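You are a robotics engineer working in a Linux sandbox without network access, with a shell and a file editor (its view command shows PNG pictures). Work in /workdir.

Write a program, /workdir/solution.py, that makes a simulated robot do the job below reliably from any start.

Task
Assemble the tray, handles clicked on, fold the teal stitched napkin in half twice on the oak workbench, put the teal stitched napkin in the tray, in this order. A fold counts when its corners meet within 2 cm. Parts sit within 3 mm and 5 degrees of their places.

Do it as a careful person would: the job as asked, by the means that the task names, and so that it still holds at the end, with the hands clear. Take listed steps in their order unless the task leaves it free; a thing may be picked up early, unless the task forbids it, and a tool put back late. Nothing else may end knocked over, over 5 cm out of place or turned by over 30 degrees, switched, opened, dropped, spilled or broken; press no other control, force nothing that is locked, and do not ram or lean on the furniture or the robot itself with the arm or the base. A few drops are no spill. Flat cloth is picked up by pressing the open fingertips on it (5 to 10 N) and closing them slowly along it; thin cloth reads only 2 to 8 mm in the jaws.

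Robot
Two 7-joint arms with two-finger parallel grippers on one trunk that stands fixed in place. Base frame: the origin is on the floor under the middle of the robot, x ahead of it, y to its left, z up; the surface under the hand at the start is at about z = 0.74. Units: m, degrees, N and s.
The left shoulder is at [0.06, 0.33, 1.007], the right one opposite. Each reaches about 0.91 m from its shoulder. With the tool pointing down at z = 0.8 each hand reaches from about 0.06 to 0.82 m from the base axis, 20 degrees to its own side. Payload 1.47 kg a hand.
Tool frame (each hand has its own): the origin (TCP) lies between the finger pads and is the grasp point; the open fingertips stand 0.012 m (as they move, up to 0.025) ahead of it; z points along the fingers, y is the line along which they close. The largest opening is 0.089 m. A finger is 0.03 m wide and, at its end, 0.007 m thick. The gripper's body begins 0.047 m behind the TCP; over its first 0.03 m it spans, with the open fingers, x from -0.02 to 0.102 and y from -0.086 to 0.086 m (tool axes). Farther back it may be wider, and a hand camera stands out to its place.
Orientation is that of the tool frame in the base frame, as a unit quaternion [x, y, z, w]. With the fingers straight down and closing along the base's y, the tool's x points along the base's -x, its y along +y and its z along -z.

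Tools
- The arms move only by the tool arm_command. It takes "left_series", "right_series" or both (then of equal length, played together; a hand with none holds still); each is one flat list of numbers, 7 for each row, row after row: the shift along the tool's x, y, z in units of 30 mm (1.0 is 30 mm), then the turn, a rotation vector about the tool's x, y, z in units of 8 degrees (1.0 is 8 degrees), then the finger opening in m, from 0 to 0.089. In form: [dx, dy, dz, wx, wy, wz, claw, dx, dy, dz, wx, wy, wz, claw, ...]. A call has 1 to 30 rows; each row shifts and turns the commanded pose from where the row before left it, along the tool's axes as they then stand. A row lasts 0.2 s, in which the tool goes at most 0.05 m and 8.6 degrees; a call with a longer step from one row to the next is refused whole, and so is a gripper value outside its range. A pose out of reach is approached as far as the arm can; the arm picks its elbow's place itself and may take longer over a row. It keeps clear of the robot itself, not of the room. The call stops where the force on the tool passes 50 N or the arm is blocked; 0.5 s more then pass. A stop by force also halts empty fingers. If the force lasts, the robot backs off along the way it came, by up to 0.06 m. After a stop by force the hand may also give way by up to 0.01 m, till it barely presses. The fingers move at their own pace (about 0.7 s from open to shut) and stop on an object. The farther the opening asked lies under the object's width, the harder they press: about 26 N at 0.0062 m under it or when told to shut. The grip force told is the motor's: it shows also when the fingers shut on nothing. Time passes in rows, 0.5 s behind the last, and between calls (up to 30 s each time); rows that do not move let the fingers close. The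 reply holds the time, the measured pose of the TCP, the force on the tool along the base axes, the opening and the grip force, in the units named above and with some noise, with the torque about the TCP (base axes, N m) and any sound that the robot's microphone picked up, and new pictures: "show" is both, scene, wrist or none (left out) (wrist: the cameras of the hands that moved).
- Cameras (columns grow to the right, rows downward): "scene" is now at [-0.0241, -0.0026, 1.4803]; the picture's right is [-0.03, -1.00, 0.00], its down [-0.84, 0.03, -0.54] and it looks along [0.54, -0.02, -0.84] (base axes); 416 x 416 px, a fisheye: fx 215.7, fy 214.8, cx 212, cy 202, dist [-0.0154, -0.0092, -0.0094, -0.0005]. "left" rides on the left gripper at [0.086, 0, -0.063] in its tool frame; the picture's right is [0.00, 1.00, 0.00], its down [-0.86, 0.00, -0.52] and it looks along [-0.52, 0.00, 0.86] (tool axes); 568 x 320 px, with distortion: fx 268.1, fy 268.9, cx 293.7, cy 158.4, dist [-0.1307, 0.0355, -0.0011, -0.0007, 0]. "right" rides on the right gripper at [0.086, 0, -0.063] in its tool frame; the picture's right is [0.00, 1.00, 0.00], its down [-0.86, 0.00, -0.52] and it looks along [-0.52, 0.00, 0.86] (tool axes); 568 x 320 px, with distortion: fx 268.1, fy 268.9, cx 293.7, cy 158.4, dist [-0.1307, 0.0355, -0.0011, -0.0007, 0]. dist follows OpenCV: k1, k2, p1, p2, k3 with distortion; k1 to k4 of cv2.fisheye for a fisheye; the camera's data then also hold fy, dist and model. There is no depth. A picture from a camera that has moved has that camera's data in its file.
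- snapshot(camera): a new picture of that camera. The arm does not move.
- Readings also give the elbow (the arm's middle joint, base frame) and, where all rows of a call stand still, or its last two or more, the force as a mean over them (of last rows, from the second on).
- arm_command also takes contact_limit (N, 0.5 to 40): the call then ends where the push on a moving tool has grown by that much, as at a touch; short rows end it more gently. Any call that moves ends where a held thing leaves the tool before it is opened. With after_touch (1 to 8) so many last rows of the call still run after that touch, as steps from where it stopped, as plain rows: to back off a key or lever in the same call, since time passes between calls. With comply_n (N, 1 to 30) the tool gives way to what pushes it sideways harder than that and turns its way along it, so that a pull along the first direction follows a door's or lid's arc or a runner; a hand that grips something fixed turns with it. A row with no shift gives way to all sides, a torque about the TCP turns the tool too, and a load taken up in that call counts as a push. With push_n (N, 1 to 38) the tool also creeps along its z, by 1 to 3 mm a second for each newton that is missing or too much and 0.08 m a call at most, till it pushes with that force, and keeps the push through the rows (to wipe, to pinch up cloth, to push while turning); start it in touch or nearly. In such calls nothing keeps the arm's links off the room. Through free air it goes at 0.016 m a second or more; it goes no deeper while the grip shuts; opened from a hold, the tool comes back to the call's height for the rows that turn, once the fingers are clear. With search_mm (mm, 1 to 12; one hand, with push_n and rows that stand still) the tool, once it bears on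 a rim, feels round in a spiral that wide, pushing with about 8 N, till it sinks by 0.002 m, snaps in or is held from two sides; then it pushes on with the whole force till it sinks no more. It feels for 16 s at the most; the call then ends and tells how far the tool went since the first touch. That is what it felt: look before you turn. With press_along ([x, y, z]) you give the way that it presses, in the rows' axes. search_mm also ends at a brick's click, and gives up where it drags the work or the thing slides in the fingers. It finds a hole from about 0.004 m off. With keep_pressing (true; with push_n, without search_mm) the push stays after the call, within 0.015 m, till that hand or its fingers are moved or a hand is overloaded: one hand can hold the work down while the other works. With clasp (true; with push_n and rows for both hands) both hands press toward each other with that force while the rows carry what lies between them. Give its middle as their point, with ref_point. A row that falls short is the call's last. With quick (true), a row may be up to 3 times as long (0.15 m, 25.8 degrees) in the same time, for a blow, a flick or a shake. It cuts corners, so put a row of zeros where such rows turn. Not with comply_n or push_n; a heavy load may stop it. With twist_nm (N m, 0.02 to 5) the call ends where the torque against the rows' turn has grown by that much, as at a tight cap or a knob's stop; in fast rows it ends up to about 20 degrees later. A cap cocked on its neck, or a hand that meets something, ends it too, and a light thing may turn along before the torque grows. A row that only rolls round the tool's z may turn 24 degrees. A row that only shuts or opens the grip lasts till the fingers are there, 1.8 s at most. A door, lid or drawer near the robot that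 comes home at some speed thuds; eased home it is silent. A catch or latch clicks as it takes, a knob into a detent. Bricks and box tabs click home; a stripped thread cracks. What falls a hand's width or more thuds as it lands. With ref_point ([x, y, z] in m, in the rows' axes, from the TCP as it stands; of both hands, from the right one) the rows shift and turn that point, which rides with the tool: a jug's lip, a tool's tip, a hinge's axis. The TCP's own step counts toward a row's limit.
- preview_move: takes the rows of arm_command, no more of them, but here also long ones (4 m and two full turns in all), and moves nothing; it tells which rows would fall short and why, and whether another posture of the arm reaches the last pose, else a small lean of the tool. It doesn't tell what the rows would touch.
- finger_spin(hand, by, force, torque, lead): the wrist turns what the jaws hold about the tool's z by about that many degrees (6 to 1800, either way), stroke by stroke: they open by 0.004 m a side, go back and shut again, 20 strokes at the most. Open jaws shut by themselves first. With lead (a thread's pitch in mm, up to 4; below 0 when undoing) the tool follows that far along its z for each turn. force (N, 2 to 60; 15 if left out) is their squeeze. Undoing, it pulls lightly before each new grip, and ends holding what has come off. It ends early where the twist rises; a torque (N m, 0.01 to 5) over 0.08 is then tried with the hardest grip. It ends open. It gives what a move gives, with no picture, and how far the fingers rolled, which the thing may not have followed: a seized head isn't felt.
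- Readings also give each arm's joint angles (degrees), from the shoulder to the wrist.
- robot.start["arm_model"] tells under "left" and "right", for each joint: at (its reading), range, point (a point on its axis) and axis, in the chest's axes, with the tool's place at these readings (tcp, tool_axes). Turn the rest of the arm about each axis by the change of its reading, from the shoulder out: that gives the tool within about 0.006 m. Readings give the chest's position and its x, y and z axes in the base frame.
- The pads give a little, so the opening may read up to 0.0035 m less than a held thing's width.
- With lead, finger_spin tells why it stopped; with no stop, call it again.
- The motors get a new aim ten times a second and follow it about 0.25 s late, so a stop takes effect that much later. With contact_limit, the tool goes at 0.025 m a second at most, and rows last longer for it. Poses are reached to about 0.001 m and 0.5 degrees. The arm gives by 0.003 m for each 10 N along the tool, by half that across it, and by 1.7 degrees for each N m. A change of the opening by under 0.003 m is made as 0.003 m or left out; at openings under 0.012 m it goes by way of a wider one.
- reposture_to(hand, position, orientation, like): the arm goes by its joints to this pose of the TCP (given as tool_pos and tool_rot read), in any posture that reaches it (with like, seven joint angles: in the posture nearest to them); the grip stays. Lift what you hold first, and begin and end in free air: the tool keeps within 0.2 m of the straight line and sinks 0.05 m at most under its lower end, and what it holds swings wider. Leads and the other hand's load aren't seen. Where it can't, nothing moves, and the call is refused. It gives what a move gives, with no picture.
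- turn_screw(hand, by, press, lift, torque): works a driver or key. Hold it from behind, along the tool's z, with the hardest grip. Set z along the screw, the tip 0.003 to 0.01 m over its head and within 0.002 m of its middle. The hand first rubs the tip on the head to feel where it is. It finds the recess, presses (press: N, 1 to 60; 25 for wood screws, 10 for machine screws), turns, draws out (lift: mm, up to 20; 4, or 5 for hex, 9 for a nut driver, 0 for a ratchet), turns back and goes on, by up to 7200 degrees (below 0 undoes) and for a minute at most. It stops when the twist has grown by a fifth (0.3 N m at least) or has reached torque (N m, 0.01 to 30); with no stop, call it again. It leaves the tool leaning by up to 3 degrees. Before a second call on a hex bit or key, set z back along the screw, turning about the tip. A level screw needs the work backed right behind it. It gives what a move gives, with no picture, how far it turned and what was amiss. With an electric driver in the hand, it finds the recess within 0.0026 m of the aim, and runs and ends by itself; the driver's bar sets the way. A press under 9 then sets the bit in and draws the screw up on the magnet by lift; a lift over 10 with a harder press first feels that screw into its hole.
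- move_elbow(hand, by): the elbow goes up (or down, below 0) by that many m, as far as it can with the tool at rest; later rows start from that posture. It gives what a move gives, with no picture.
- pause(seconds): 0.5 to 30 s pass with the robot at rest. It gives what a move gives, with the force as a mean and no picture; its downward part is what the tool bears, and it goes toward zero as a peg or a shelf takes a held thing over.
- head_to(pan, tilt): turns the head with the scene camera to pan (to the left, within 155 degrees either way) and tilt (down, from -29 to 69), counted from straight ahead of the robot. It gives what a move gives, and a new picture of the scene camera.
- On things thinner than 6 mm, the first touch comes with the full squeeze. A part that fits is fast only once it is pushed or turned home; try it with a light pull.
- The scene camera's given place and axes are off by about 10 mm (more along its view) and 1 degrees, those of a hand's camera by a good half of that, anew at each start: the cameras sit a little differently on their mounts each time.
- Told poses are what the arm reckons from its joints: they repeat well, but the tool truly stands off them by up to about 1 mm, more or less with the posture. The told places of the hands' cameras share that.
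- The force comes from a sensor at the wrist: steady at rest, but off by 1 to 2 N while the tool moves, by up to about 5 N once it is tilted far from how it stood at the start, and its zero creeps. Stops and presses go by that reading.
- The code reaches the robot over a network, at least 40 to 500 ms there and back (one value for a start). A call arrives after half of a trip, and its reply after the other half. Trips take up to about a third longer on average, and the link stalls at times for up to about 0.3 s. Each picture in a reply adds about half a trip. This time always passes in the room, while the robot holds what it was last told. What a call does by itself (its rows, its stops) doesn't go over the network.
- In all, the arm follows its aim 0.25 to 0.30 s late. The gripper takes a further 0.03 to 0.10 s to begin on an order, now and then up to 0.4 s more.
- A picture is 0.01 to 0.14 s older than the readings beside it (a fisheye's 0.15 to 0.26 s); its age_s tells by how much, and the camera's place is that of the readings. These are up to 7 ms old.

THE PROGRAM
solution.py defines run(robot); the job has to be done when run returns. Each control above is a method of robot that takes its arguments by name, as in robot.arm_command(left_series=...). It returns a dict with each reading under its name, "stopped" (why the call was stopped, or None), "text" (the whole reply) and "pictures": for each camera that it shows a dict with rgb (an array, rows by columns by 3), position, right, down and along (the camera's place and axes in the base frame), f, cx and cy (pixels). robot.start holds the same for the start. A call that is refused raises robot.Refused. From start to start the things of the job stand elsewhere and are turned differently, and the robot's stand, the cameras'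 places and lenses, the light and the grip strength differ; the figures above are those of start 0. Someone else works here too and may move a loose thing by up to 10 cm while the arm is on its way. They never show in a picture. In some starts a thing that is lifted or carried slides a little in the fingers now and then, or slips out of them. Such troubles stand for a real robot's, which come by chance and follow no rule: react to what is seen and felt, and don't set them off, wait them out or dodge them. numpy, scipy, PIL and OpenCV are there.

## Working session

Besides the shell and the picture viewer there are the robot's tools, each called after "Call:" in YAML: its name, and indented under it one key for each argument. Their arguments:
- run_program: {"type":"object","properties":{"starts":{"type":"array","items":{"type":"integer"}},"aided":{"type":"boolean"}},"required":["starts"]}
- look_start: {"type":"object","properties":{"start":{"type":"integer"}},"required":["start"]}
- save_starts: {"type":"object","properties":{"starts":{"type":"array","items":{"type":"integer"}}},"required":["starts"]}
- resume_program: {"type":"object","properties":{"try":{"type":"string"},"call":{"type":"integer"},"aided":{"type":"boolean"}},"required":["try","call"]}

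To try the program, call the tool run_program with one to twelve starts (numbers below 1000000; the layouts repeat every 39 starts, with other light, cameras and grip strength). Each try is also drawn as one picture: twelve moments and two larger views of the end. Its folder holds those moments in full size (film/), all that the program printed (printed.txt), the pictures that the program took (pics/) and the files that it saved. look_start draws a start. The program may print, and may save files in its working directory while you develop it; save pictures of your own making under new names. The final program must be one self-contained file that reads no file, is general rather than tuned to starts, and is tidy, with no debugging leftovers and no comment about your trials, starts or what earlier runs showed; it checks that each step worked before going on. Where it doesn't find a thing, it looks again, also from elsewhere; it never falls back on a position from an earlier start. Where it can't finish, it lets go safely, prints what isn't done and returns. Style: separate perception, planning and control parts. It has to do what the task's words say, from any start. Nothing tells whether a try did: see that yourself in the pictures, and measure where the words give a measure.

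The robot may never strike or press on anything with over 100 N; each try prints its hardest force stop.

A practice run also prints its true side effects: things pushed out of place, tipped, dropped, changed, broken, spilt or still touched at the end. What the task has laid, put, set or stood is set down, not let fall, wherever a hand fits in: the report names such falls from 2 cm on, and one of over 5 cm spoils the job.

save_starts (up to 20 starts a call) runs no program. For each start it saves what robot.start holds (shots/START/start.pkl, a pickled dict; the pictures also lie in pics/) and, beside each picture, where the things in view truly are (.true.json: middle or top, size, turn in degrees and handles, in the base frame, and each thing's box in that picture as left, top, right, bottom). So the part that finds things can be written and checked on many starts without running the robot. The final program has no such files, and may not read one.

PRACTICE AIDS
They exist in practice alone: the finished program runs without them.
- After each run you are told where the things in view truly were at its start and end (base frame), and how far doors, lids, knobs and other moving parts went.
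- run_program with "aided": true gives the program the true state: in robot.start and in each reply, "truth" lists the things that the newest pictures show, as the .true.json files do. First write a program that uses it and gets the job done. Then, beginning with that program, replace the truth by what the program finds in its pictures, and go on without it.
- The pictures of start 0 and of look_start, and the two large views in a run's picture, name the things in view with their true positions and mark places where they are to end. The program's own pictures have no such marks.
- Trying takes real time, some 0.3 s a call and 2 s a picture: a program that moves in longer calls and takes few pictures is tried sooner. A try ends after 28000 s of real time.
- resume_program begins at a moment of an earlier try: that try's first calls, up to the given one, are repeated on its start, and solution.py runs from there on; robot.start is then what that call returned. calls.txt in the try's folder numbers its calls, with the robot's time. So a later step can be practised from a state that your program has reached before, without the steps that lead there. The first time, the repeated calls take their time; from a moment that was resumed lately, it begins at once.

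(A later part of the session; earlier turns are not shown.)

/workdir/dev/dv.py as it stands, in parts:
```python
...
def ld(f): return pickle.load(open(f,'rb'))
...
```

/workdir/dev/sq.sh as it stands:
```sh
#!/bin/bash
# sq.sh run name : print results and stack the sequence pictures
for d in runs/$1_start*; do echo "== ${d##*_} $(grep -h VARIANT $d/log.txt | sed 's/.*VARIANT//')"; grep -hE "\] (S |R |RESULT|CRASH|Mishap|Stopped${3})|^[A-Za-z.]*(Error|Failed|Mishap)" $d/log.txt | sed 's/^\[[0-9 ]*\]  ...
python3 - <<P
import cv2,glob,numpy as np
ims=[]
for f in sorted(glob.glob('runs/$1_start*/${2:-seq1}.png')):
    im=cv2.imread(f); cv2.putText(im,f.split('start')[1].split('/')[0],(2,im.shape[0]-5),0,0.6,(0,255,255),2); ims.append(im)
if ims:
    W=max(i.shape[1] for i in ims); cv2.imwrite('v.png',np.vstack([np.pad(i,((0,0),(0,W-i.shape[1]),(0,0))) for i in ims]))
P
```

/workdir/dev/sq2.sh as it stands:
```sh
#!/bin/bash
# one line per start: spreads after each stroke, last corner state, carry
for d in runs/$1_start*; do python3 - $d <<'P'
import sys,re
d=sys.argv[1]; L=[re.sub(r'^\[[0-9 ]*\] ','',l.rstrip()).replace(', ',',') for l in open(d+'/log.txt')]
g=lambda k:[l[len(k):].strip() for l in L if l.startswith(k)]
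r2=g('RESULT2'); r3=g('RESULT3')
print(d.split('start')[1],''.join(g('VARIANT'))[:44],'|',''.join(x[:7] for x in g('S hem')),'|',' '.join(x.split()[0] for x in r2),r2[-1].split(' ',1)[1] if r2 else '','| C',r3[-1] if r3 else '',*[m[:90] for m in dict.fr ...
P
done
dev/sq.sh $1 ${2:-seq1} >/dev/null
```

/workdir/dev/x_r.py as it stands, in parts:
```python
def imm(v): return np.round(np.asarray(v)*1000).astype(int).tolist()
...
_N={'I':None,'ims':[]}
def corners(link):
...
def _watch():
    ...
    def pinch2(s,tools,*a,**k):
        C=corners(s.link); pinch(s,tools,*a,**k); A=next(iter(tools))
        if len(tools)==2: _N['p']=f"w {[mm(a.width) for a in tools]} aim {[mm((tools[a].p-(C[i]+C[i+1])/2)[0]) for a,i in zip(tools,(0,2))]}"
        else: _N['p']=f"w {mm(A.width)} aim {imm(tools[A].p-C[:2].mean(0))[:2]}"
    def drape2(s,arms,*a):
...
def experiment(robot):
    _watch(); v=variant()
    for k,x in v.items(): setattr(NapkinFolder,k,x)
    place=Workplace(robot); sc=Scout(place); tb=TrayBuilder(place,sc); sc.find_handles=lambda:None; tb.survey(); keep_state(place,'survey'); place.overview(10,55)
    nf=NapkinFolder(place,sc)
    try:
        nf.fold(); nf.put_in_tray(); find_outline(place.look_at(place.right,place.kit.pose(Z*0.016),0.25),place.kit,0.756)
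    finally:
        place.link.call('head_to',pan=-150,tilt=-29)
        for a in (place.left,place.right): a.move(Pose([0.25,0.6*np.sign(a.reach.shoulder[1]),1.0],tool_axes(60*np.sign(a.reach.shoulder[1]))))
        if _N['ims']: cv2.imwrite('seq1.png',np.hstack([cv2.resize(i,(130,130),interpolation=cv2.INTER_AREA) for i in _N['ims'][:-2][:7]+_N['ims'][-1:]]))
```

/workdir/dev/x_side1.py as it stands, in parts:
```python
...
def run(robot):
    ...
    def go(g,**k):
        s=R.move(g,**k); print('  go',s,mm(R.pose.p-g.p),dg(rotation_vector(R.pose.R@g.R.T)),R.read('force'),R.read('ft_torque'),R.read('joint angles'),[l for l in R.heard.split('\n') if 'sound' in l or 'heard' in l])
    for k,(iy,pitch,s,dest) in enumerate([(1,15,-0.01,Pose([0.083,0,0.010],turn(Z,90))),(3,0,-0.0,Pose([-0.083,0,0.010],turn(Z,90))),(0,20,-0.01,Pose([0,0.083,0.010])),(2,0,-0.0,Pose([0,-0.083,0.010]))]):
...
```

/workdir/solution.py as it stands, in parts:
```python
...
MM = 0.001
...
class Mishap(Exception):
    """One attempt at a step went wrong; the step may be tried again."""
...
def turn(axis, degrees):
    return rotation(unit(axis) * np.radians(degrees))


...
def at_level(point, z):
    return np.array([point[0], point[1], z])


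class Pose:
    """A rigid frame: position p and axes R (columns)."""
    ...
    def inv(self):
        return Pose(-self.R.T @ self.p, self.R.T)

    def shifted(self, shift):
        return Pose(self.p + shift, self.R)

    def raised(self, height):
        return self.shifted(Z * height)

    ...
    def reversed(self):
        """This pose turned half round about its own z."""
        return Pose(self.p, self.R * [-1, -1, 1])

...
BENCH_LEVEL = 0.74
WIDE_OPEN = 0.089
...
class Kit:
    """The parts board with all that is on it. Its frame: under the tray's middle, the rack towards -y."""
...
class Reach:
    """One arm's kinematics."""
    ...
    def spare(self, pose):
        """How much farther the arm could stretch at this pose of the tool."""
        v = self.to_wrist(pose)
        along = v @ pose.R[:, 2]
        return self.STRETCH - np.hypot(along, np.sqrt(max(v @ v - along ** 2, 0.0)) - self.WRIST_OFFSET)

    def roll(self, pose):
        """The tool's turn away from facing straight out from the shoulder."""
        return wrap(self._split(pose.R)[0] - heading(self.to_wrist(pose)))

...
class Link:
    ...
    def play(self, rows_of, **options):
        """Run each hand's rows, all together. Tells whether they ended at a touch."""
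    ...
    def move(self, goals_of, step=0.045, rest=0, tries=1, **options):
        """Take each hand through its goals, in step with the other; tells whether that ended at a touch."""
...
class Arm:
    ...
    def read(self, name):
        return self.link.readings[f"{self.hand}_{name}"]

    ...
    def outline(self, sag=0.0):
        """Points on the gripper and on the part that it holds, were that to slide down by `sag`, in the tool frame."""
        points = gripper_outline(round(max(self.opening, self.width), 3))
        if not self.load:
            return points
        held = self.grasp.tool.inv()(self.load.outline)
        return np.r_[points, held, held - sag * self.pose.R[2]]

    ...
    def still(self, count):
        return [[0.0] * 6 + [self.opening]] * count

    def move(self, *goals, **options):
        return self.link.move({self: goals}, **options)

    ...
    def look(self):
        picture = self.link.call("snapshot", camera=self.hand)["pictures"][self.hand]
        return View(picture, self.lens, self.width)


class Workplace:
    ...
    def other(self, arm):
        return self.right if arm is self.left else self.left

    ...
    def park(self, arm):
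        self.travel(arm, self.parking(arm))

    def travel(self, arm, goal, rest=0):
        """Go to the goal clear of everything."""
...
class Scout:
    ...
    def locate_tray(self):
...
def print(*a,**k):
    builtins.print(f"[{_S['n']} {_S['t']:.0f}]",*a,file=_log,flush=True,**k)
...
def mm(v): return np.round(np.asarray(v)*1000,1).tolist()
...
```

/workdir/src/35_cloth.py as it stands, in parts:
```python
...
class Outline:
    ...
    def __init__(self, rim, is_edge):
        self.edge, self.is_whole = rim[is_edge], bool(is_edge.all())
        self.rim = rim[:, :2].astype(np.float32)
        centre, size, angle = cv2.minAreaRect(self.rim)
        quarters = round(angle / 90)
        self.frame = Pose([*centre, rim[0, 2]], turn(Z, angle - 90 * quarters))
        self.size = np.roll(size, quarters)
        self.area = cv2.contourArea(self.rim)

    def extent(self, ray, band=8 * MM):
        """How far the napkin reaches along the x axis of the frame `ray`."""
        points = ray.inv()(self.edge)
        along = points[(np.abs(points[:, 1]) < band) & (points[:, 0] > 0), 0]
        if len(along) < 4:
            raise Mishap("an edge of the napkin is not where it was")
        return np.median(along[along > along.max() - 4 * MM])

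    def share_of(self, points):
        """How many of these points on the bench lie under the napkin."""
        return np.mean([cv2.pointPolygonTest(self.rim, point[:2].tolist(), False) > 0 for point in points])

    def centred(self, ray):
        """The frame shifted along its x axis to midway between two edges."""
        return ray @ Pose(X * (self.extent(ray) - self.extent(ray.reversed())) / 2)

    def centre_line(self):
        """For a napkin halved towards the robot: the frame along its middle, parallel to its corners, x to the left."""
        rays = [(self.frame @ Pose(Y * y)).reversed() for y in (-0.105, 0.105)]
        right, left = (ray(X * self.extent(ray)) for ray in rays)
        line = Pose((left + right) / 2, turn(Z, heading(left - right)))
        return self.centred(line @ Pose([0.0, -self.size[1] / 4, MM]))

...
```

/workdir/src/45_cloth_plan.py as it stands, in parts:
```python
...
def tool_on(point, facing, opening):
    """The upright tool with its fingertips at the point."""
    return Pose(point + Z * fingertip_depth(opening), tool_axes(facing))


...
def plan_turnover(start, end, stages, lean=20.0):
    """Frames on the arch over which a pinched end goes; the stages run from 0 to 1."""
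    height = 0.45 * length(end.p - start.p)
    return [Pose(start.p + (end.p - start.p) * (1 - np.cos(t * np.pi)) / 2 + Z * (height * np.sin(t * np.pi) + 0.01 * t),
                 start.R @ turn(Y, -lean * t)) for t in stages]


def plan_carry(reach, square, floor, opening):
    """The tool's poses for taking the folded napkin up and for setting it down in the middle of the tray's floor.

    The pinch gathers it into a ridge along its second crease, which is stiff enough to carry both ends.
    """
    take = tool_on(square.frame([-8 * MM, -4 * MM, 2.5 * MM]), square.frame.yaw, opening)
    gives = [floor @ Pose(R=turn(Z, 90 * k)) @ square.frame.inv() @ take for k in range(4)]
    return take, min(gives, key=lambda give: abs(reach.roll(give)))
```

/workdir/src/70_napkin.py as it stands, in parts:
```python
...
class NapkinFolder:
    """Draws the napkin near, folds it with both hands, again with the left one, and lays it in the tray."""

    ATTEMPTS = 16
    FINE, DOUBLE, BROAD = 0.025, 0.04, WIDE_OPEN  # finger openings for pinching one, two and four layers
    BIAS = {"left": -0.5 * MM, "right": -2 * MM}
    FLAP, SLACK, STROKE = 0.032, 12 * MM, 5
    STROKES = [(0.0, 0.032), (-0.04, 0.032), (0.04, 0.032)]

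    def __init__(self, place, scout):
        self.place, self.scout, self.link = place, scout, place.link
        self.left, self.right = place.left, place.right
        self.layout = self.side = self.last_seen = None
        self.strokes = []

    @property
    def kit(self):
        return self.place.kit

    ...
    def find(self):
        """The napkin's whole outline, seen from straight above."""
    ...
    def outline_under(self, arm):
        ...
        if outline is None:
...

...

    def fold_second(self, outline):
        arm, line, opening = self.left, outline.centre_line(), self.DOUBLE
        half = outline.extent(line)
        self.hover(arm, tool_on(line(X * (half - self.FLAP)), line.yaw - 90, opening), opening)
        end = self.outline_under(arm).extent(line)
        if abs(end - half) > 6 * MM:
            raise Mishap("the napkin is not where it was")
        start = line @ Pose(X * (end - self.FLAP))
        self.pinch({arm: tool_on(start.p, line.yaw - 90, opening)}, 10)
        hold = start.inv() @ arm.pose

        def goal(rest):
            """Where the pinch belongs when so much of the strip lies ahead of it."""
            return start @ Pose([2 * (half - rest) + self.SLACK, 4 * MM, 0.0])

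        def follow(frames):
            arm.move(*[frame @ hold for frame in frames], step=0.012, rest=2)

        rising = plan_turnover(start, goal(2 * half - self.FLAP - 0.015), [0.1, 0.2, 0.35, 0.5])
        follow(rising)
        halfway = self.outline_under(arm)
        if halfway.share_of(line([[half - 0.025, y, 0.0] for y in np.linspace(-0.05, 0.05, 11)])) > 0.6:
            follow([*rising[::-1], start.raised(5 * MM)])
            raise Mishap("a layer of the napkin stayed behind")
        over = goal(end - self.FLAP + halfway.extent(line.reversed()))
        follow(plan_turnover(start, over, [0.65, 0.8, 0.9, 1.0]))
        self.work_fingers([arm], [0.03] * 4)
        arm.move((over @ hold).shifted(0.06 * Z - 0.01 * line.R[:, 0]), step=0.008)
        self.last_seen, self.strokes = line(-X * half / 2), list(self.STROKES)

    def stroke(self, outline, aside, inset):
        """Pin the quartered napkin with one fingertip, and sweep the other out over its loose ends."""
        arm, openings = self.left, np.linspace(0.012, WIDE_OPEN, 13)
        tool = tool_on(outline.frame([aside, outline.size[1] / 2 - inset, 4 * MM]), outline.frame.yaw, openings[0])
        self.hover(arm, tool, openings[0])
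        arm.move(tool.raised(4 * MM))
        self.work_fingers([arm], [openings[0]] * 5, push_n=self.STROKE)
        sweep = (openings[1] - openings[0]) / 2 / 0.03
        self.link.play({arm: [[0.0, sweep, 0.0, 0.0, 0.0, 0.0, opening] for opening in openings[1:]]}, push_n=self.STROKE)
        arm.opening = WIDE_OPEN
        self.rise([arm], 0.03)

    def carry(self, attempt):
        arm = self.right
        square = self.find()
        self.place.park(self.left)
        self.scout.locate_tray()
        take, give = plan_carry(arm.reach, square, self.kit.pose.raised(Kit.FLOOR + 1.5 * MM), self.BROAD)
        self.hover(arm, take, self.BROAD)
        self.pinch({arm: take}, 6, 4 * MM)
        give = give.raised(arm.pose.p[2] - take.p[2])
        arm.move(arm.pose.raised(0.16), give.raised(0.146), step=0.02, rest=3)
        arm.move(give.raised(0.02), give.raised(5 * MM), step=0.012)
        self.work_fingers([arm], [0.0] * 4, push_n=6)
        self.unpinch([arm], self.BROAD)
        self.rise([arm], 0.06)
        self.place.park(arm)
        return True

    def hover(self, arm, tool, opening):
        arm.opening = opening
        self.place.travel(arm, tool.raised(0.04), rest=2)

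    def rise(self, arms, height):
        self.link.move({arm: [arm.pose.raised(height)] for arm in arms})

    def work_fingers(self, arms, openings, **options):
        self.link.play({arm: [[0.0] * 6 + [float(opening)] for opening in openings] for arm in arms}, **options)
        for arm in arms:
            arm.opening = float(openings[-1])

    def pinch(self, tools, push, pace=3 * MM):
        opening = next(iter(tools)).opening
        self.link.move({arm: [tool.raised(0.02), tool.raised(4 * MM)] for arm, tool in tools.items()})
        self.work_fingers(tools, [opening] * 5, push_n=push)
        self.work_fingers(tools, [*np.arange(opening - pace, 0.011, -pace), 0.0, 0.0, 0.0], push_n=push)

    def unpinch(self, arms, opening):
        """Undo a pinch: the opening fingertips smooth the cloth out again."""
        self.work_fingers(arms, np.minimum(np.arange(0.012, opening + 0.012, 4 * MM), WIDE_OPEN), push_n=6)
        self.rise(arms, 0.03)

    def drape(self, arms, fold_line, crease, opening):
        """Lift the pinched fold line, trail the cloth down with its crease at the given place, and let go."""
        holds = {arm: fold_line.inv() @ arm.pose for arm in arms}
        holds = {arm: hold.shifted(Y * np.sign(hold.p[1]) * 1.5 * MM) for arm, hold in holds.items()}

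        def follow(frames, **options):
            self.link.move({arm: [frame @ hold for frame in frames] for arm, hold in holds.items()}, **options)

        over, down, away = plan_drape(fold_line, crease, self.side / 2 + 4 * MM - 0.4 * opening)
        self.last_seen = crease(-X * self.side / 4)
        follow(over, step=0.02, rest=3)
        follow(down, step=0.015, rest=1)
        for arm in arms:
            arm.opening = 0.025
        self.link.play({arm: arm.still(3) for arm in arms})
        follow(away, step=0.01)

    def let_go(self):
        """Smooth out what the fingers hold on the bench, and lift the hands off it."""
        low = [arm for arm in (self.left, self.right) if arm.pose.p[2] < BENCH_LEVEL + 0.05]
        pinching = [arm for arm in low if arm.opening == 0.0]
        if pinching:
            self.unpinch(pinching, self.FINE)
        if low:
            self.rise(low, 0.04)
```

View /workdir/v.png

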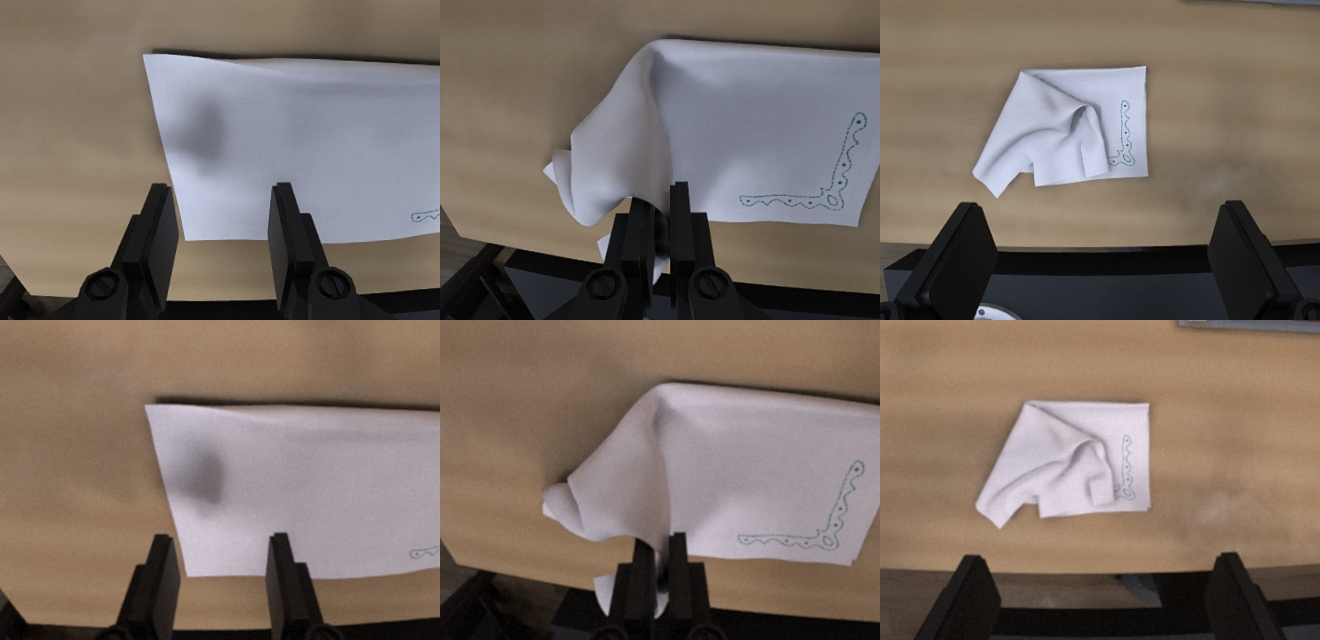

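```bash
cd /workdir && python3 - <<'E'
p='src/70_napkin.py'; s=open(p).read()
s=s.replace("FLAP, SLACK, STROKE = 0.032, 12 * MM, 5","FLAP, SLACK, STROKE = 0.037, 3 * MM, 5")
s=s.replace("STROKES = [(0.0, 0.032), (-0.04, 0.032), (0.04, 0.032)]","STROKES = [(0.0, 0.027), (-0.04, 0.032), (0.04, 0.032)]")
s=s.replace("+ self.SLACK, 4 * MM, 0.0]","+ self.SLACK, 3 * MM, 0.0]")
s=s.replace("""        self.layout = self.side = self.last_seen = None
        self.strokes = []
""","""        self.layout = self.side = self.last_seen = None
        self.strokes, self.pinches = [], {}
        self.flap = self.FLAP
""")
a=s.index("    def fold_second"); b=s.index("    def stroke")
s=s[:a]+'''    def fold_second(self, outline):
        arm, line, opening, flap = self.left, outline.centre_line(), self.DOUBLE, self.flap
        half = outline.extent(line)
        self.hover(arm, tool_on(line(X * (half - flap)), line.yaw - 90, opening), opening)
        end = self.outline_under(arm).extent(line)
        if abs(end - half) > 6 * MM:
            raise Mishap("the napkin is not where it was")
        start = line @ Pose(X * (end - flap))
        self.pinch({arm: tool_on(start.p, line.yaw - 90, opening)}, 10)
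        if arm.width < 1.5 * MM or self.outline_under(arm).extent(start, 0.035) > flap + self.OVERHANG:
            self.flap = self.FLAP + 4 * MM
            raise Mishap("the pinch missed a layer of the napkin")
        hold = start.inv() @ arm.pose

        def goal(rest):
            """Where the pinch belongs when so much of the strip lies ahead of it."""
            return start @ Pose([2 * (half - rest) + self.SLACK, 3 * MM, 0.0])

        def follow(frames):
            arm.move(*[frame @ hold for frame in frames], step=0.012, rest=2)

        follow(plan_turnover(start, goal(2 * half - flap - 0.015), [0.1, 0.2, 0.35, 0.5]))
        over = goal(end - flap + self.outline_under(arm).extent(line.reversed()))
        follow(plan_turnover(start, over, [0.65, 0.8, 0.9, 1.0]))
        self.unclasp(0.03)
        arm.move((over @ hold).shifted(0.06 * Z - 0.01 * line.R[:, 0]), step=0.008)
        self.last_seen, self.strokes = line(-X * half / 2), list(self.STROKES)

'''+s[b:]
s=s.replace("    STROKES =","    OVERHANG = 0.003\n    STROKES =")
a=s.index("    def carry"); b=s.index("    def rise")
s=s[:a]+'''    def carry(self, attempt):
        square = self.find()
        self.place.park(self.left)
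        self.scout.locate_tray()
        floor = self.kit.pose.raised(Kit.FLOOR + 1.5 * MM)
        plans = {arm: plan_carry(arm.reach, square, floor, self.BROAD) for arm in (self.left, self.right)}
        arm = max(plans, key=lambda arm: min(arm.reach.spare(pose) for pose in plans[arm]))
        take, over, give = plans[arm]
        self.place.park(self.place.other(arm))
        self.hover(arm, take, self.BROAD)
        self.pinch({arm: take}, 6, 4 * MM)
        give = give.raised(arm.pose.p[2] - take.p[2])
        arm.move(Pose(at_level(arm.pose.p, over.p[2]), arm.pose.R), over, step=0.02, rest=3)
        arm.move(give.raised(0.02), give.raised(5 * MM), step=0.012)
        self.unpinch()
        self.rise([arm], 0.06)
        self.place.park(arm)
        return True

    def hover(self, arm, tool, opening):
        arm.opening = opening
        for _ in range(2):
            self.place.travel(arm, tool.raised(0.04), rest=2)
            if not arm.is_wound_up:
                break

'''+s[b:]
a=s.index("    def pinch"); b=s.index("    def drape")
s=s[:a]+'''    def pinch(self, tools, push, pace=3 * MM):
        opening = next(iter(tools)).opening
        self.link.move({arm: [tool.raised(0.02), tool.raised(4 * MM)] for arm, tool in tools.items()})
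        self.work_fingers(tools, [opening] * 5, push_n=push)
        self.work_fingers(tools, [*np.arange(opening - pace, 0.011, -pace), 0.0, 0.0, 0.0], push_n=push)
        self.pinches = {arm: (arm.pose, opening) for arm in tools}

    def unpinch(self):
        """Undo the pinches on what lies under them: the opening fingertips smooth the cloth out again."""
        pinches, self.pinches = self.pinches, {}
        wide = min(max(opening for _, opening in pinches.values()) + 8 * MM, WIDE_OPEN)
        self.work_fingers(pinches, [0.0] * 4, push_n=6)
        self.work_fingers(pinches, [*np.arange(0.012, wide, 4 * MM), wide, wide], push_n=6)
        self.rise(pinches, 0.03)

    def unclasp(self, opening):
        """Let the pinched cloth go just above where it is to lie."""
        pinches, self.pinches = self.pinches, {}
        self.work_fingers(pinches, [opening] * 4)

'''+s[b:]
s=s.replace("""        for arm in arms:
            arm.opening = 0.025
        self.link.play({arm: arm.still(3) for arm in arms})
""","""        self.unclasp(0.025)
""")
a=s.index("    def let_go")
s=s[:a]+'''    def let_go(self):
        """Bring what the fingers hold back to where they took it, smooth it out there, and lift the hands."""
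        if self.pinches:
            self.link.move({arm: [Pose(at_level(pose.p, max(arm.pose.p[2], pose.p[2])), pose.R), pose.raised(2 * MM)]
                            for arm, (pose, _) in self.pinches.items()}, step=0.012)
            self.unpinch()
        low = [arm for arm in (self.left, self.right) if arm.pose.p[2] < BENCH_LEVEL + 0.05]
        if low:
            self.rise(low, 0.04)
'''
open(p,'w').write(s)
p='src/45_cloth_plan.py'; s=open(p).read()
s=s.replace("""    return take, min(gives, key=lambda give: abs(reach.roll(give)))""","""    give = min(gives, key=lambda give: abs(reach.roll(give)))
    return take, give.raised(0.125), give""")
s=s.replace("for taking the folded napkin up and for setting it down in the middle of the tray's floor.","for taking the folded napkin up, over the tray, and for setting it down on the tray's floor.")
open(p,'w').write(s)
p='src/35_cloth.py'; s=open(p).read()
a=s.index("    def share_of"); b=s.index("    def centred")
s=s[:a]+s[b:]
s=s.replace("self.rim =","flat =").replace("self.rim)","flat)")
open(p,'w').write(s)
p='dev/x_r.py'; s=open(p).read()
s=s.replace("""        else: _N['p']=f"w {mm(A.width)} aim {imm(tools[A].p-C[:2].mean(0))[:2]}\"""","""        else:
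            _N['p']=f"w {mm(A.width)} aim {imm(tools[A].p-C[:2].mean(0))[:2]}"
            if a[0]==10:
                v=A.look(); o=fo(v,s.kit); D=corners(s.link); ray=Pose(tools[A].p,turn(Z,tools[A].yaw+90))
                print('PINCH',_N['p'],'moved',imm((D-C)[:,1]),'ext',[imm(o.extent(ray,b)-s.flap) for b in(0.025,0.035,0.05)],'T',np.round(A.read('ft_torque'),2).tolist())
                _N['ims'].append(cv2.resize(np.clip(v.rgb[40:300,130:390,::-1]*1.3,0,255).astype(np.uint8),(160,160),interpolation=cv2.INTER_AREA))""")
s=s.replace("_N['ims'][:-2][:7]+_N['ims'][-1:]","_N['ims'][:8]")
open(p,'w').write(s)
p='dev/sq2.sh'; s=open(p).read()
s=s.replace("''.join(x[:7] for x in g('S hem'))","' ; '.join(g('PINCH'))")
open(p,'w').write(s)
E
cat > dev/queue.txt <<'E'
FLAP=0.037
FLAP=0.037
FLAP=0.029
FLAP=0.037
FLAP=0.037
FLAP=0.029
FLAP=0.037
FLAP=0.037
FLAP=0.029
FLAP=0.037
FLAP=0.037
FLAP=0.026
E
dev/build.sh dev dev/x_r.py && python3 -m py_compile solution.py && cat > dev/t_b.py <<'E'
exec(open('dev/dv.py').read())
st=ld('shots/0/start.pkl'); R={h:Reach(st,h) for h in('left','right')}
class S: pass
for T in [(0.588,-0.175),(0.588,-0.025),(0.638,-0.125),(0.638,0.025),(0.688,-0.175),(0.688,-0.125),(0.688,-0.075),(0.688,-0.025),(0.688,0.025)]:
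    sq=S(); sq.frame=Pose([T[0]-0.25,T[1]+0.2,0.7415]); fl=Pose([*T,0.7555])
    print(T,{h:[round(R[h].spare(p)*1000) for p in plan_carry(R[h],sq,fl,0.089)]+[round(plan_carry(R[h],sq,fl,0.089)[2].yaw)] for h in R})
E
python3 dev/t_b.py
```

```text
(0.588, -0.175) {'left': [314, -17, -3, 0], 'right': [282, 164, 183, 0]}
(0.588, -0.025) {'left': [411, 76, 92, 0], 'right': [155, 107, 123, 0]}
(0.638, -0.125) {'left': [313, -21, -8, 0], 'right': [211, 103, 120, 0]}
(0.638, 0.025) {'left': [386, 60, 76, 0], 'right': [87, 40, 55, 0]}
(0.688, -0.175) {'left': [242, -90, -78, 0], 'right': [214, 70, 86, 0]}
(0.688, -0.125) {'left': [273, -60, -47, 0], 'right': [179, 57, 73, 0]}
(0.688, -0.075) {'left': [299, -32, -19, 0], 'right': [141, 40, 55, 0]}
(0.688, -0.025) {'left': [321, -6, 8, 0], 'right': [102, 21, 35, 0]}
(0.688, 0.025) {'left': [338, 17, 31, 0], 'right': [61, -2, 12, 0]}
```

Call:
run_program:
  starts: [0,1,2,3,7,11,12,21,22,24,23,31]
  aided: true

```text
start 0: the program ran to its end; ended at 306 s after 161 calls; force stops 0; side effects: none; picture: runs/054_start0/film.png
truly, at the start (base frame, m): notched tray side middle [0.588, -0.17, 0.767], turned 0.0 degrees; plain tray side middle [0.588, -0.216, 0.763], turned 0.0 degrees; notched tray side middle [0.588, -0.262, 0.767], turned 0.0 degrees; plain tray side middle [0.588, -0.308, 0.763], turned 0.0 degrees; brass handle middle [0.738, -0.337, 0.744], turned -130.0 degrees; brass handle middle [0.463, -0.348, 0.748], turned -152.0 degrees; teal stitched napkin middle [0.542, 0.271, 0.741], its own corners [[0.634, 0.118, 0.741], [0.694, 0.354, 0.742], [0.456, 0.418, 0.741], [0.395, 0.182, 0.743]], 100% lying open; oak workbench top [0.598, -0.34, 0.74], turned -90.0 degrees; tray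 top [0.588, -0.025, 0.754], turned -90.0 degrees; tray parts board middle [0.588, -0.16, 0.751], turned -90.0 degrees; napkin tray middle [0.588, -0.025, 0.75], turned -90.0 degrees
truly, at the end (base frame, m): notched tray side middle [0.588, -0.17, 0.767], turned 0.0 degrees; plain tray side middle [0.588, -0.216, 0.763], turned 0.0 degrees; notched tray side middle [0.588, -0.262, 0.767], turned 0.0 degrees; plain tray side middle [0.588, -0.308, 0.763], turned 0.0 degrees; brass handle middle [0.463, -0.348, 0.748], turned -152.0 degrees; teal stitched napkin middle [0.59, -0.024, 0.758], its own corners [[0.535, -0.08, 0.756], [0.529, -0.078, 0.762], [0.532, -0.087, 0.758], [0.533, -0.075, 0.756]], 27% lying open; oak workbench top [0.598, -0.34, 0.74], turned -90.0 degrees; tray top [0.588, -0.025, 0.754], turned -90.0 degrees

start 1: the program ran to its end; ended at 243 s after 119 calls; force stops 0; side effects: none; picture: runs/054_start1/film.png
truly, at the start (base frame, m): notched tray side middle [0.588, -0.17, 0.767], turned 0.0 degrees; plain tray side middle [0.588, -0.216, 0.763], turned 0.0 degrees; notched tray side middle [0.588, -0.262, 0.767], turned 0.0 degrees; plain tray side middle [0.588, -0.308, 0.763], turned 0.0 degrees; brass handle middle [0.636, -0.119, 0.758], turned -125.0 degrees; brass handle middle [0.58, -0.384, 0.75], turned 47.0 degrees; teal stitched napkin middle [0.62, 0.289, 0.741], its own corners [[0.699, 0.128, 0.741], [0.779, 0.359, 0.742], [0.547, 0.443, 0.741], [0.467, 0.212, 0.743]], 100% lying open; oak workbench top [0.598, -0.34, 0.74], turned -90.0 degrees; tray top [0.588, -0.025, 0.754], turned -90.0 degrees; napkin tray middle [0.588, -0.025, 0.75], turned -90.0 degrees
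truly, at the end (base frame, m): notched tray side middle [0.588, -0.17, 0.767], turned 0.0 degrees; plain tray side middle [0.588, -0.216, 0.763], turned 0.0 degrees; notched tray side middle [0.588, -0.262, 0.767], turned 0.0 degrees; plain tray side middle [0.588, -0.308, 0.763], turned 0.0 degrees; brass handle middle [0.58, -0.384, 0.75], turned 47.0 degrees; teal stitched napkin middle [0.589, -0.019, 0.76], its own corners [[0.534, -0.072, 0.755], [0.529, -0.075, 0.759], [0.527, -0.077, 0.757], [0.536, -0.07, 0.756]], 26% lying open; oak workbench top [0.598, -0.34, 0.74], turned -90.0 degrees; tray top [0.588, -0.025, 0.754], turned -90.0 degrees

start 2: the program ran to its end; ended at 147 s after 72 calls; force stops 0; side effects: none; picture: runs/054_start2/film.png
truly, at the start (base frame, m): notched tray side middle [0.638, -0.27, 0.767], turned 0.0 degrees; plain tray side middle [0.638, -0.316, 0.763], turned 0.0 degrees; notched tray side middle [0.638, -0.362, 0.767], turned 0.0 degrees; plain tray side middle [0.638, -0.408, 0.763], turned 0.0 degrees; brass handle middle [0.73, -0.445, 0.75], turned 35.0 degrees; brass handle middle [0.558, -0.462, 0.75], turned 84.0 degrees; teal stitched napkin middle [0.661, 0.178, 0.741], its own corners [[0.826, 0.109, 0.741], [0.735, 0.335, 0.742], [0.505, 0.246, 0.741], [0.596, 0.019, 0.743]], 100% lying open; oak workbench top [0.648, -0.44, 0.74], turned -90.0 degrees; tray top [0.638, -0.125, 0.754], turned -90.0 degrees; napkin tray middle [0.638, -0.125, 0.75], turned -90.0 degrees
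truly, at the end (base frame, m): notched tray side middle [0.638, -0.27, 0.767], turned 0.0 degrees; plain tray side middle [0.638, -0.316, 0.763], turned 0.0 degrees; notched tray side middle [0.638, -0.362, 0.767], turned 0.0 degrees; plain tray side middle [0.638, -0.408, 0.763], turned 0.0 degrees; brass handle middle [0.558, -0.462, 0.75], turned 84.0 degrees; teal stitched napkin middle [0.386, 0.096, 0.746], its own corners [[0.331, 0.016, 0.741], [0.349, 0.191, 0.753], [0.334, 0.08, 0.756], [0.331, 0.018, 0.744]], 31% lying open

start 3: the program ran to its end; ended at 222 s after 115 calls; force stops 0; side effects: none; picture: runs/054_start3/film.png
truly, at the start (base frame, m): notched tray side middle [0.688, -0.22, 0.767], turned 0.0 degrees; plain tray side middle [0.688, -0.266, 0.763], turned 0.0 degrees; notched tray side middle [0.688, -0.312, 0.767], turned 0.0 degrees; plain tray side middle [0.688, -0.358, 0.763], turned 0.0 degrees; brass handle middle [0.72, -0.547, 0.744], turned -5.0 degrees; teal stitched napkin middle [0.707, 0.209, 0.741], its own corners [[0.837, 0.085, 0.741], [0.833, 0.329, 0.742], [0.586, 0.328, 0.741], [0.59, 0.084, 0.743]], 100% lying open; oak workbench top [0.698, -0.39, 0.74], turned -90.0 degrees; tray top [0.688, -0.075, 0.754], turned -90.0 degrees; napkin tray middle [0.688, -0.075, 0.75], turned -90.0 degrees
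truly, at the end (base frame, m): notched tray side middle [0.688, -0.22, 0.767], turned 0.0 degrees; teal stitched napkin middle [0.691, -0.075, 0.757], its own corners [[0.63, -0.131, 0.755], [0.631, -0.128, 0.761], [0.628, -0.133, 0.758], [0.634, -0.134, 0.757]], 27% lying open

start 7: the program ran to its end; ended at 225 s after 117 calls; force stops 0; side effects: none; picture: runs/054_start7/film.png
truly, at the start (base frame, m): notched tray side middle [0.588, -0.22, 0.767], turned 0.0 degrees; plain tray side middle [0.588, -0.266, 0.763], turned 0.0 degrees; notched tray side middle [0.588, -0.312, 0.767], turned 0.0 degrees; plain tray side middle [0.588, -0.358, 0.763], turned 0.0 degrees; brass handle middle [0.609, -0.177, 0.757], turned -108.0 degrees; brass handle middle [0.479, -0.405, 0.75], turned -11.0 degrees; teal stitched napkin middle [0.559, 0.209, 0.741], its own corners [[0.667, 0.066, 0.741], [0.703, 0.308, 0.742], [0.459, 0.346, 0.741], [0.424, 0.104, 0.743]], 100% lying open; oak workbench top [0.598, -0.39, 0.74], turned -90.0 degrees; tray top [0.588, -0.075, 0.754], turned -90.0 degrees; tray parts board middle [0.588, -0.21, 0.751], turned -90.0 degrees; napkin tray middle [0.588, -0.075, 0.75], turned -90.0 degrees
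truly, at the end (base frame, m): notched tray side middle [0.588, -0.22, 0.767], turned 0.0 degrees; plain tray side middle [0.588, -0.266, 0.763], turned 0.0 degrees; notched tray side middle [0.588, -0.312, 0.767], turned 0.0 degrees; plain tray side middle [0.588, -0.358, 0.763], turned 0.0 degrees; brass handle middle [0.479, -0.405, 0.75], turned -11.0 degrees; teal stitched napkin middle [0.59, -0.077, 0.759], its own corners [[0.533, -0.135, 0.755], [0.53, -0.132, 0.76], [0.532, -0.141, 0.757], [0.532, -0.133, 0.756]], 28% lying open

start 11: the program ran to its end; ended at 226 s after 116 calls; force stops 0; side effects: none; picture: runs/054_start11/film.png
truly, at the start (base frame, m): notched tray side middle [0.638, -0.12, 0.767], turned 0.0 degrees; plain tray side middle [0.638, -0.166, 0.763], turned 0.0 degrees; notched tray side middle [0.638, -0.212, 0.767], turned 0.0 degrees; plain tray side middle [0.638, -0.258, 0.763], turned 0.0 degrees; brass handle middle [0.76, -0.385, 0.744], turned 28.0 degrees; brass handle middle [0.546, -0.341, 0.75], turned -95.0 degrees; teal stitched napkin middle [0.658, 0.313, 0.741], its own corners [[0.801, 0.205, 0.741], [0.768, 0.447, 0.742], [0.523, 0.416, 0.741], [0.556, 0.175, 0.743]], 100% lying open; oak workbench top [0.648, -0.29, 0.74], turned -90.0 degrees; tray top [0.638, 0.025, 0.754], turned -90.0 degrees; napkin tray middle [0.638, 0.025, 0.75], turned -90.0 degrees
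truly, at the end (base frame, m): notched tray side middle [0.638, -0.12, 0.767], turned 0.0 degrees; plain tray side middle [0.638, -0.166, 0.763], turned 0.0 degrees; notched tray side middle [0.638, -0.212, 0.767], turned 0.0 degrees; plain tray side middle [0.638, -0.258, 0.763], turned 0.0 degrees; brass handle middle [0.546, -0.341, 0.75], turned -95.0 degrees; teal stitched napkin middle [0.64, 0.022, 0.758], its own corners [[0.586, -0.039, 0.755], [0.583, -0.033, 0.764], [0.58, -0.044, 0.758], [0.58, -0.033, 0.757]], 29% lying open

start 12: the program ran to its end; ended at 149 s after 72 calls; force stops 0; side effects: none; picture: runs/054_start12/film.png
truly, at the start (base frame, m): notched tray side middle [0.688, -0.27, 0.767], turned 0.0 degrees; plain tray side middle [0.688, -0.316, 0.763], turned 0.0 degrees; notched tray side middle [0.688, -0.362, 0.767], turned 0.0 degrees; plain tray side middle [0.688, -0.408, 0.763], turned 0.0 degrees; brass handle middle [0.745, -0.5, 0.75], turned -105.0 degrees; brass handle middle [0.567, -0.49, 0.748], turned 24.0 degrees; teal stitched napkin middle [0.642, 0.208, 0.741], its own corners [[0.715, 0.045, 0.741], [0.803, 0.273, 0.742], [0.574, 0.364, 0.741], [0.486, 0.137, 0.743]], 100% lying open; oak workbench top [0.698, -0.44, 0.74], turned -90.0 degrees; tray top [0.688, -0.125, 0.754], turned -90.0 degrees
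truly, at the end (base frame, m): notched tray side middle [0.688, -0.27, 0.767], turned 0.0 degrees; plain tray side middle [0.688, -0.316, 0.763], turned 0.0 degrees; notched tray side middle [0.688, -0.362, 0.767], turned 0.0 degrees; plain tray side middle [0.688, -0.408, 0.763], turned 0.0 degrees; brass handle middle [0.567, -0.49, 0.748], turned 24.0 degrees; teal stitched napkin middle [0.436, 0.096, 0.746], its own corners [[0.382, 0.017, 0.741], [0.375, 0.166, 0.762], [0.381, 0.077, 0.75], [0.379, 0.021, 0.744]], 31% lying open

start 21: the program ran to its end; ended at 228 s after 119 calls; force stops 0; side effects: none; picture: runs/054_start21/film.png
truly, at the start (base frame, m): notched tray side middle [0.688, -0.17, 0.767], turned 0.0 degrees; plain tray side middle [0.688, -0.216, 0.763], turned 0.0 degrees; notched tray side middle [0.688, -0.262, 0.767], turned 0.0 degrees; plain tray side middle [0.688, -0.308, 0.763], turned 0.0 degrees; brass handle middle [0.732, -0.42, 0.749], turned -106.0 degrees; brass handle middle [0.591, -0.423, 0.748], turned 76.0 degrees; teal stitched napkin middle [0.736, 0.253, 0.741], its own corners [[0.879, 0.145, 0.741], [0.846, 0.387, 0.742], [0.601, 0.356, 0.741], [0.634, 0.114, 0.743]], 100% lying open; oak workbench top [0.698, -0.34, 0.74], turned -90.0 degrees; tray top [0.688, -0.025, 0.754], turned -90.0 degrees; napkin tray middle [0.688, -0.025, 0.75], turned -90.0 degrees
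truly, at the end (base frame, m): notched tray side middle [0.688, -0.17, 0.767], turned 0.0 degrees; brass handle middle [0.591, -0.423, 0.748], turned 76.0 degrees; teal stitched napkin middle [0.691, -0.024, 0.758], its own corners [[0.633, -0.076, 0.755], [0.629, -0.078, 0.761], [0.63, -0.084, 0.759], [0.636, -0.078, 0.757]], 26% lying open

start 22: the program ran to its end; ended at 259 s after 120 calls; force stops 0; side effects: none; picture: runs/054_start22/film.png
truly, at the start (base frame, m): notched tray side middle [0.588, -0.32, 0.767], turned 0.0 degrees; plain tray side middle [0.588, -0.366, 0.763], turned 0.0 degrees; notched tray side middle [0.588, -0.412, 0.767], turned 0.0 degrees; plain tray side middle [0.588, -0.458, 0.763], turned 0.0 degrees; brass handle middle [0.666, -0.487, 0.75], turned -1.0 degrees; brass handle middle [0.491, -0.508, 0.75], turned -82.0 degrees; teal stitched napkin middle [0.551, 0.112, 0.741], its own corners [[0.685, -0.008, 0.741], [0.673, 0.236, 0.742], [0.426, 0.227, 0.741], [0.438, -0.017, 0.743]], 100% lying open; oak workbench top [0.598, -0.49, 0.74], turned -90.0 degrees; tray top [0.588, -0.175, 0.754], turned -90.0 degrees; napkin tray middle [0.588, -0.175, 0.75], turned -90.0 degrees; tray parts board middle [0.588, -0.31, 0.751], turned -90.0 degrees
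truly, at the end (base frame, m): notched tray side middle [0.588, -0.32, 0.767], turned 0.0 degrees; plain tray side middle [0.588, -0.366, 0.763], turned 0.0 degrees; notched tray side middle [0.588, -0.412, 0.767], turned 0.0 degrees; plain tray side middle [0.588, -0.458, 0.763], turned 0.0 degrees; brass handle middle [0.491, -0.508, 0.75], turned -82.0 degrees; teal stitched napkin middle [0.591, -0.171, 0.758], its own corners [[0.538, -0.226, 0.755], [0.528, -0.229, 0.759], [0.532, -0.236, 0.757], [0.535, -0.221, 0.755]], 27% lying open; tray top [0.588, -0.175, 0.754], turned -90.0 degrees

start 24: the program ran to its end; ended at 262 s after 119 calls; force stops 0; side effects: none; picture: runs/054_start24/film.png
truly, at the start (base frame, m): notched tray side middle [0.688, -0.12, 0.767], turned 0.0 degrees; plain tray side middle [0.688, -0.166, 0.763], turned 0.0 degrees; notched tray side middle [0.688, -0.212, 0.767], turned 0.0 degrees; plain tray side middle [0.688, -0.258, 0.763], turned 0.0 degrees; brass handle middle [0.737, -0.443, 0.744], turned -126.0 degrees; brass handle middle [0.594, -0.145, 0.75], turned -5.0 degrees; teal stitched napkin middle [0.624, 0.328, 0.741], its own corners [[0.778, 0.239, 0.741], [0.718, 0.475, 0.742], [0.478, 0.415, 0.741], [0.539, 0.179, 0.743]], 100% lying open; oak workbench top [0.698, -0.29, 0.74], turned -90.0 degrees; tray top [0.688, 0.025, 0.754], turned -90.0 degrees; napkin tray middle [0.688, 0.025, 0.75], turned -90.0 degrees
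truly, at the end (base frame, m): notched tray side middle [0.688, -0.12, 0.767], turned 0.0 degrees; brass handle middle [0.594, -0.145, 0.75], turned -5.0 degrees; teal stitched napkin middle [0.691, 0.022, 0.758], its own corners [[0.635, -0.038, 0.755], [0.634, -0.033, 0.763], [0.633, -0.045, 0.758], [0.629, -0.031, 0.758]], 29% lying open

start 23: the program ran to its end; ended at 228 s after 117 calls; force stops 0; side effects: none; picture: runs/054_start23/film.png
truly, at the start (base frame, m): notched tray side middle [0.688, -0.32, 0.767], turned 0.0 degrees; plain tray side middle [0.688, -0.366, 0.763], turned 0.0 degrees; notched tray side middle [0.688, -0.412, 0.767], turned 0.0 degrees; plain tray side middle [0.688, -0.458, 0.763], turned 0.0 degrees; brass handle middle [0.713, -0.552, 0.75], turned 174.0 degrees; brass handle middle [0.61, -0.568, 0.748], turned -14.0 degrees; teal stitched napkin middle [0.71, 0.138, 0.741], its own corners [[0.853, 0.031, 0.741], [0.821, 0.273, 0.742], [0.576, 0.242, 0.741], [0.608, 0.001, 0.743]], 100% lying open; oak workbench top [0.698, -0.49, 0.74], turned -90.0 degrees; tray top [0.688, -0.175, 0.754], turned -90.0 degrees; tray parts board middle [0.688, -0.31, 0.751], turned -90.0 degrees
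truly, at the end (base frame, m): notched tray side middle [0.688, -0.32, 0.767], turned 0.0 degrees; plain tray side middle [0.688, -0.366, 0.763], turned 0.0 degrees; teal stitched napkin middle [0.692, -0.175, 0.759], its own corners [[0.635, -0.227, 0.755], [0.629, -0.228, 0.76], [0.628, -0.234, 0.758], [0.633, -0.229, 0.757]], 27% lying open

start 31: the program ran to its end; ended at 95 s after 46 calls; force stops 0; side effects: none; picture: runs/054_start31/film.png
truly, at the start (base frame, m): notched tray side middle [0.638, -0.22, 0.767], turned 0.0 degrees; plain tray side middle [0.638, -0.266, 0.763], turned 0.0 degrees; notched tray side middle [0.638, -0.312, 0.767], turned 0.0 degrees; plain tray side middle [0.638, -0.358, 0.763], turned 0.0 degrees; brass handle middle [0.674, -0.178, 0.756], turned -19.0 degrees; brass handle middle [0.605, -0.447, 0.75], turned 98.0 degrees; teal stitched napkin middle [0.663, 0.198, 0.741], its own corners [[0.808, 0.093, 0.741], [0.771, 0.334, 0.742], [0.526, 0.299, 0.741], [0.564, 0.058, 0.743]], 100% lying open; oak workbench top [0.648, -0.39, 0.74], turned -90.0 degrees; tray top [0.638, -0.075, 0.754], turned -90.0 degrees
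truly, at the end (base frame, m): notched tray side middle [0.638, -0.22, 0.767], turned 0.0 degrees; plain tray side middle [0.638, -0.266, 0.763], turned 0.0 degrees; notched tray side middle [0.638, -0.312, 0.767], turned 0.0 degrees; plain tray side middle [0.638, -0.358, 0.763], turned 0.0 degrees; brass handle middle [0.674, -0.178, 0.756], turned -19.0 degrees; teal stitched napkin middle [0.663, 0.198, 0.741], its own corners [[0.808, 0.093, 0.741], [0.771, 0.334, 0.742], [0.526, 0.299, 0.741], [0.564, 0.058, 0.743]], 100% lying open; oak workbench top [0.648, -0.39, 0.74], turned -90.0 degrees; tray top [0.638, -0.075, 0.754], turned -90.0 degrees; napkin tray middle [0.638, -0.075, 0.75], turned -90.0 degrees; tray parts board middle [0.638, -0.21, 0.751], turned -90.0 degrees
```

```bash
cd /workdir && dev/sq2.sh 054
```

```text
0 FLAP=0.029 | w 4.9 aim [62,-25] moved [5,9,19,21] ext [-11,6,10] T [-0.07,0.02,0.0] ; w 2.9 aim [57,-34] moved [-7,3,16,18] ext [-3,5,4] T [-0.06,-0.02,0.0] ; w 4.1 aim [54,-32] moved [-1,4,19,19] ext [4,9,9] T [0.01,-0.09,0.0] ; w 6.4 aim [52,-35] moved [0,2,16,16] ext [-9,-5,-1] T [0.06,-0.07,0.0] | 27 12 12 [[-3,-3,8],[-2,-10,0],[2,-2,0],[-2,2,0]] z13 | C 12 [[-5,-1,6],[-2,-9,2],[1,-3,0],[-1,3,0]] z32 at [2,-1] w 4.1 the pinch missed a layer of the napkin.
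1 FLAP=0.029 | w 3.2 aim [63,-25] moved [4,9,16,18] ext [-21,-17,-12] T [0.01,-0.1,0.0] | 9 10 9 [[-2,-2,5],[-7,-3,1],[-1,-1,-1],[1,1,0]] z12 | C 11 [[-6,-4,3],[-8,-6,1],[-1,-1,-1],[1,1,0]] z37 at [0,5] w 8.4
11 FLAP=0.037 | w 2.3 aim [63,-32] moved [-2,3,15,20] ext [-17,-12,-7] T [0.05,0.11,0.01] | 14 11 11 [[1,0,4],[-3,-8,0],[4,-3,-1],[-4,3,0]] z14 | C 13 [[0,3,8],[-3,-8,2],[3,-3,-1],[-3,3,1]] z32 at [2,-3] w 7.9
12 FLAP=0.037 | w 6.7 aim [62,-34] moved [-8,-2,13,18] ext [-16,-14,-8] T [0.16,-0.05,0.0] |   | C  Traceback (most recent call last):
2 FLAP=0.037 | w 6.3 aim [61,-33] moved [-5,-1,13,16] ext [-16,-9,-9] T [0.18,-0.06,-0.02] |   | C  Traceback (most recent call last):
21 FLAP=0.037 | w 8.4 aim [62,-33] moved [0,4,15,16] ext [-15,-12,-9] T [0.13,0.04,0.0] | 23 7 9 [[-4,2,4],[-4,-6,1],[-1,0,-1],[1,0,0]] z13 | C 9 [[-6,-1,5],[-5,-7,3],[-2,1,-1],[1,-1,1]] z30 at [2,1] w 7.1
22 FLAP=0.037 | w 3.2 aim [63,-33] moved [-10,-2,13,17] ext [-35,-12,-7] T [0.08,-0.06,0.0] | 19 11 13 [[-6,-4,8],[-5,-10,0],[2,-2,-1],[-2,2,0]] z15 | C 15 [[-8,-6,4],[-4,-12,2],[2,-3,0],[-1,3,0]] z32 at [3,5] w 4.8
23 FLAP=0.026 | w 7.9 aim [62,-22] moved [7,9,14,15] ext [-21,-16,-8] T [0.02,-0.07,0.0] | 9 11 9 [[-4,5,4],[-6,-2,1],[1,-1,-1],[-1,1,0]] z13 | C 10 [[-5,0,4],[-6,-6,2],[1,1,-1],[-1,-1,1]] z36 at [3,1] w 6.8
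24 FLAP=0.037 | w 3.2 aim [63,-33] moved [-6,-1,14,20] ext [-35,-12,-7] T [0.06,-0.01,0.01] | 16 13 13 [[2,-1,6],[1,-9,0],[3,-3,-1],[-3,3,1]] z15 | C 15 [[2,2,7],[1,-10,2],[3,-3,-1],[-3,4,2]] z34 at [4,-2] w 7.2
3 FLAP=0.029 | w 8.0 aim [62,-25] moved [5,10,16,16] ext [-15,-9,-4] T [0.1,0.02,-0.02] | 10 9 7 [[1,4,4],[-5,-1,2],[-2,1,-1],[2,-1,0]] z12 | C 8 [[-1,5,5],[-4,-1,2],[-2,2,-1],[2,-2,1]] z29 at [3,-1] w 8.8
31 FLAP=0.037 |  |   | C  the tray's base was not made out. Traceback (most recent call last):
7 FLAP=0.037 | w 2.4 aim [60,-36] moved [-16,-7,13,17] ext [-16,-13,-1] T [0.11,0.17,-0.01] | 54 12 13 [[-2,1,9],[-1,-10,1],[1,-1,-1],[-1,1,0]] z13 | C 10 [[-2,2,4],[0,-7,1],[1,-1,-1],[0,1,0]] z32 at [4,-3] w 7.6
```

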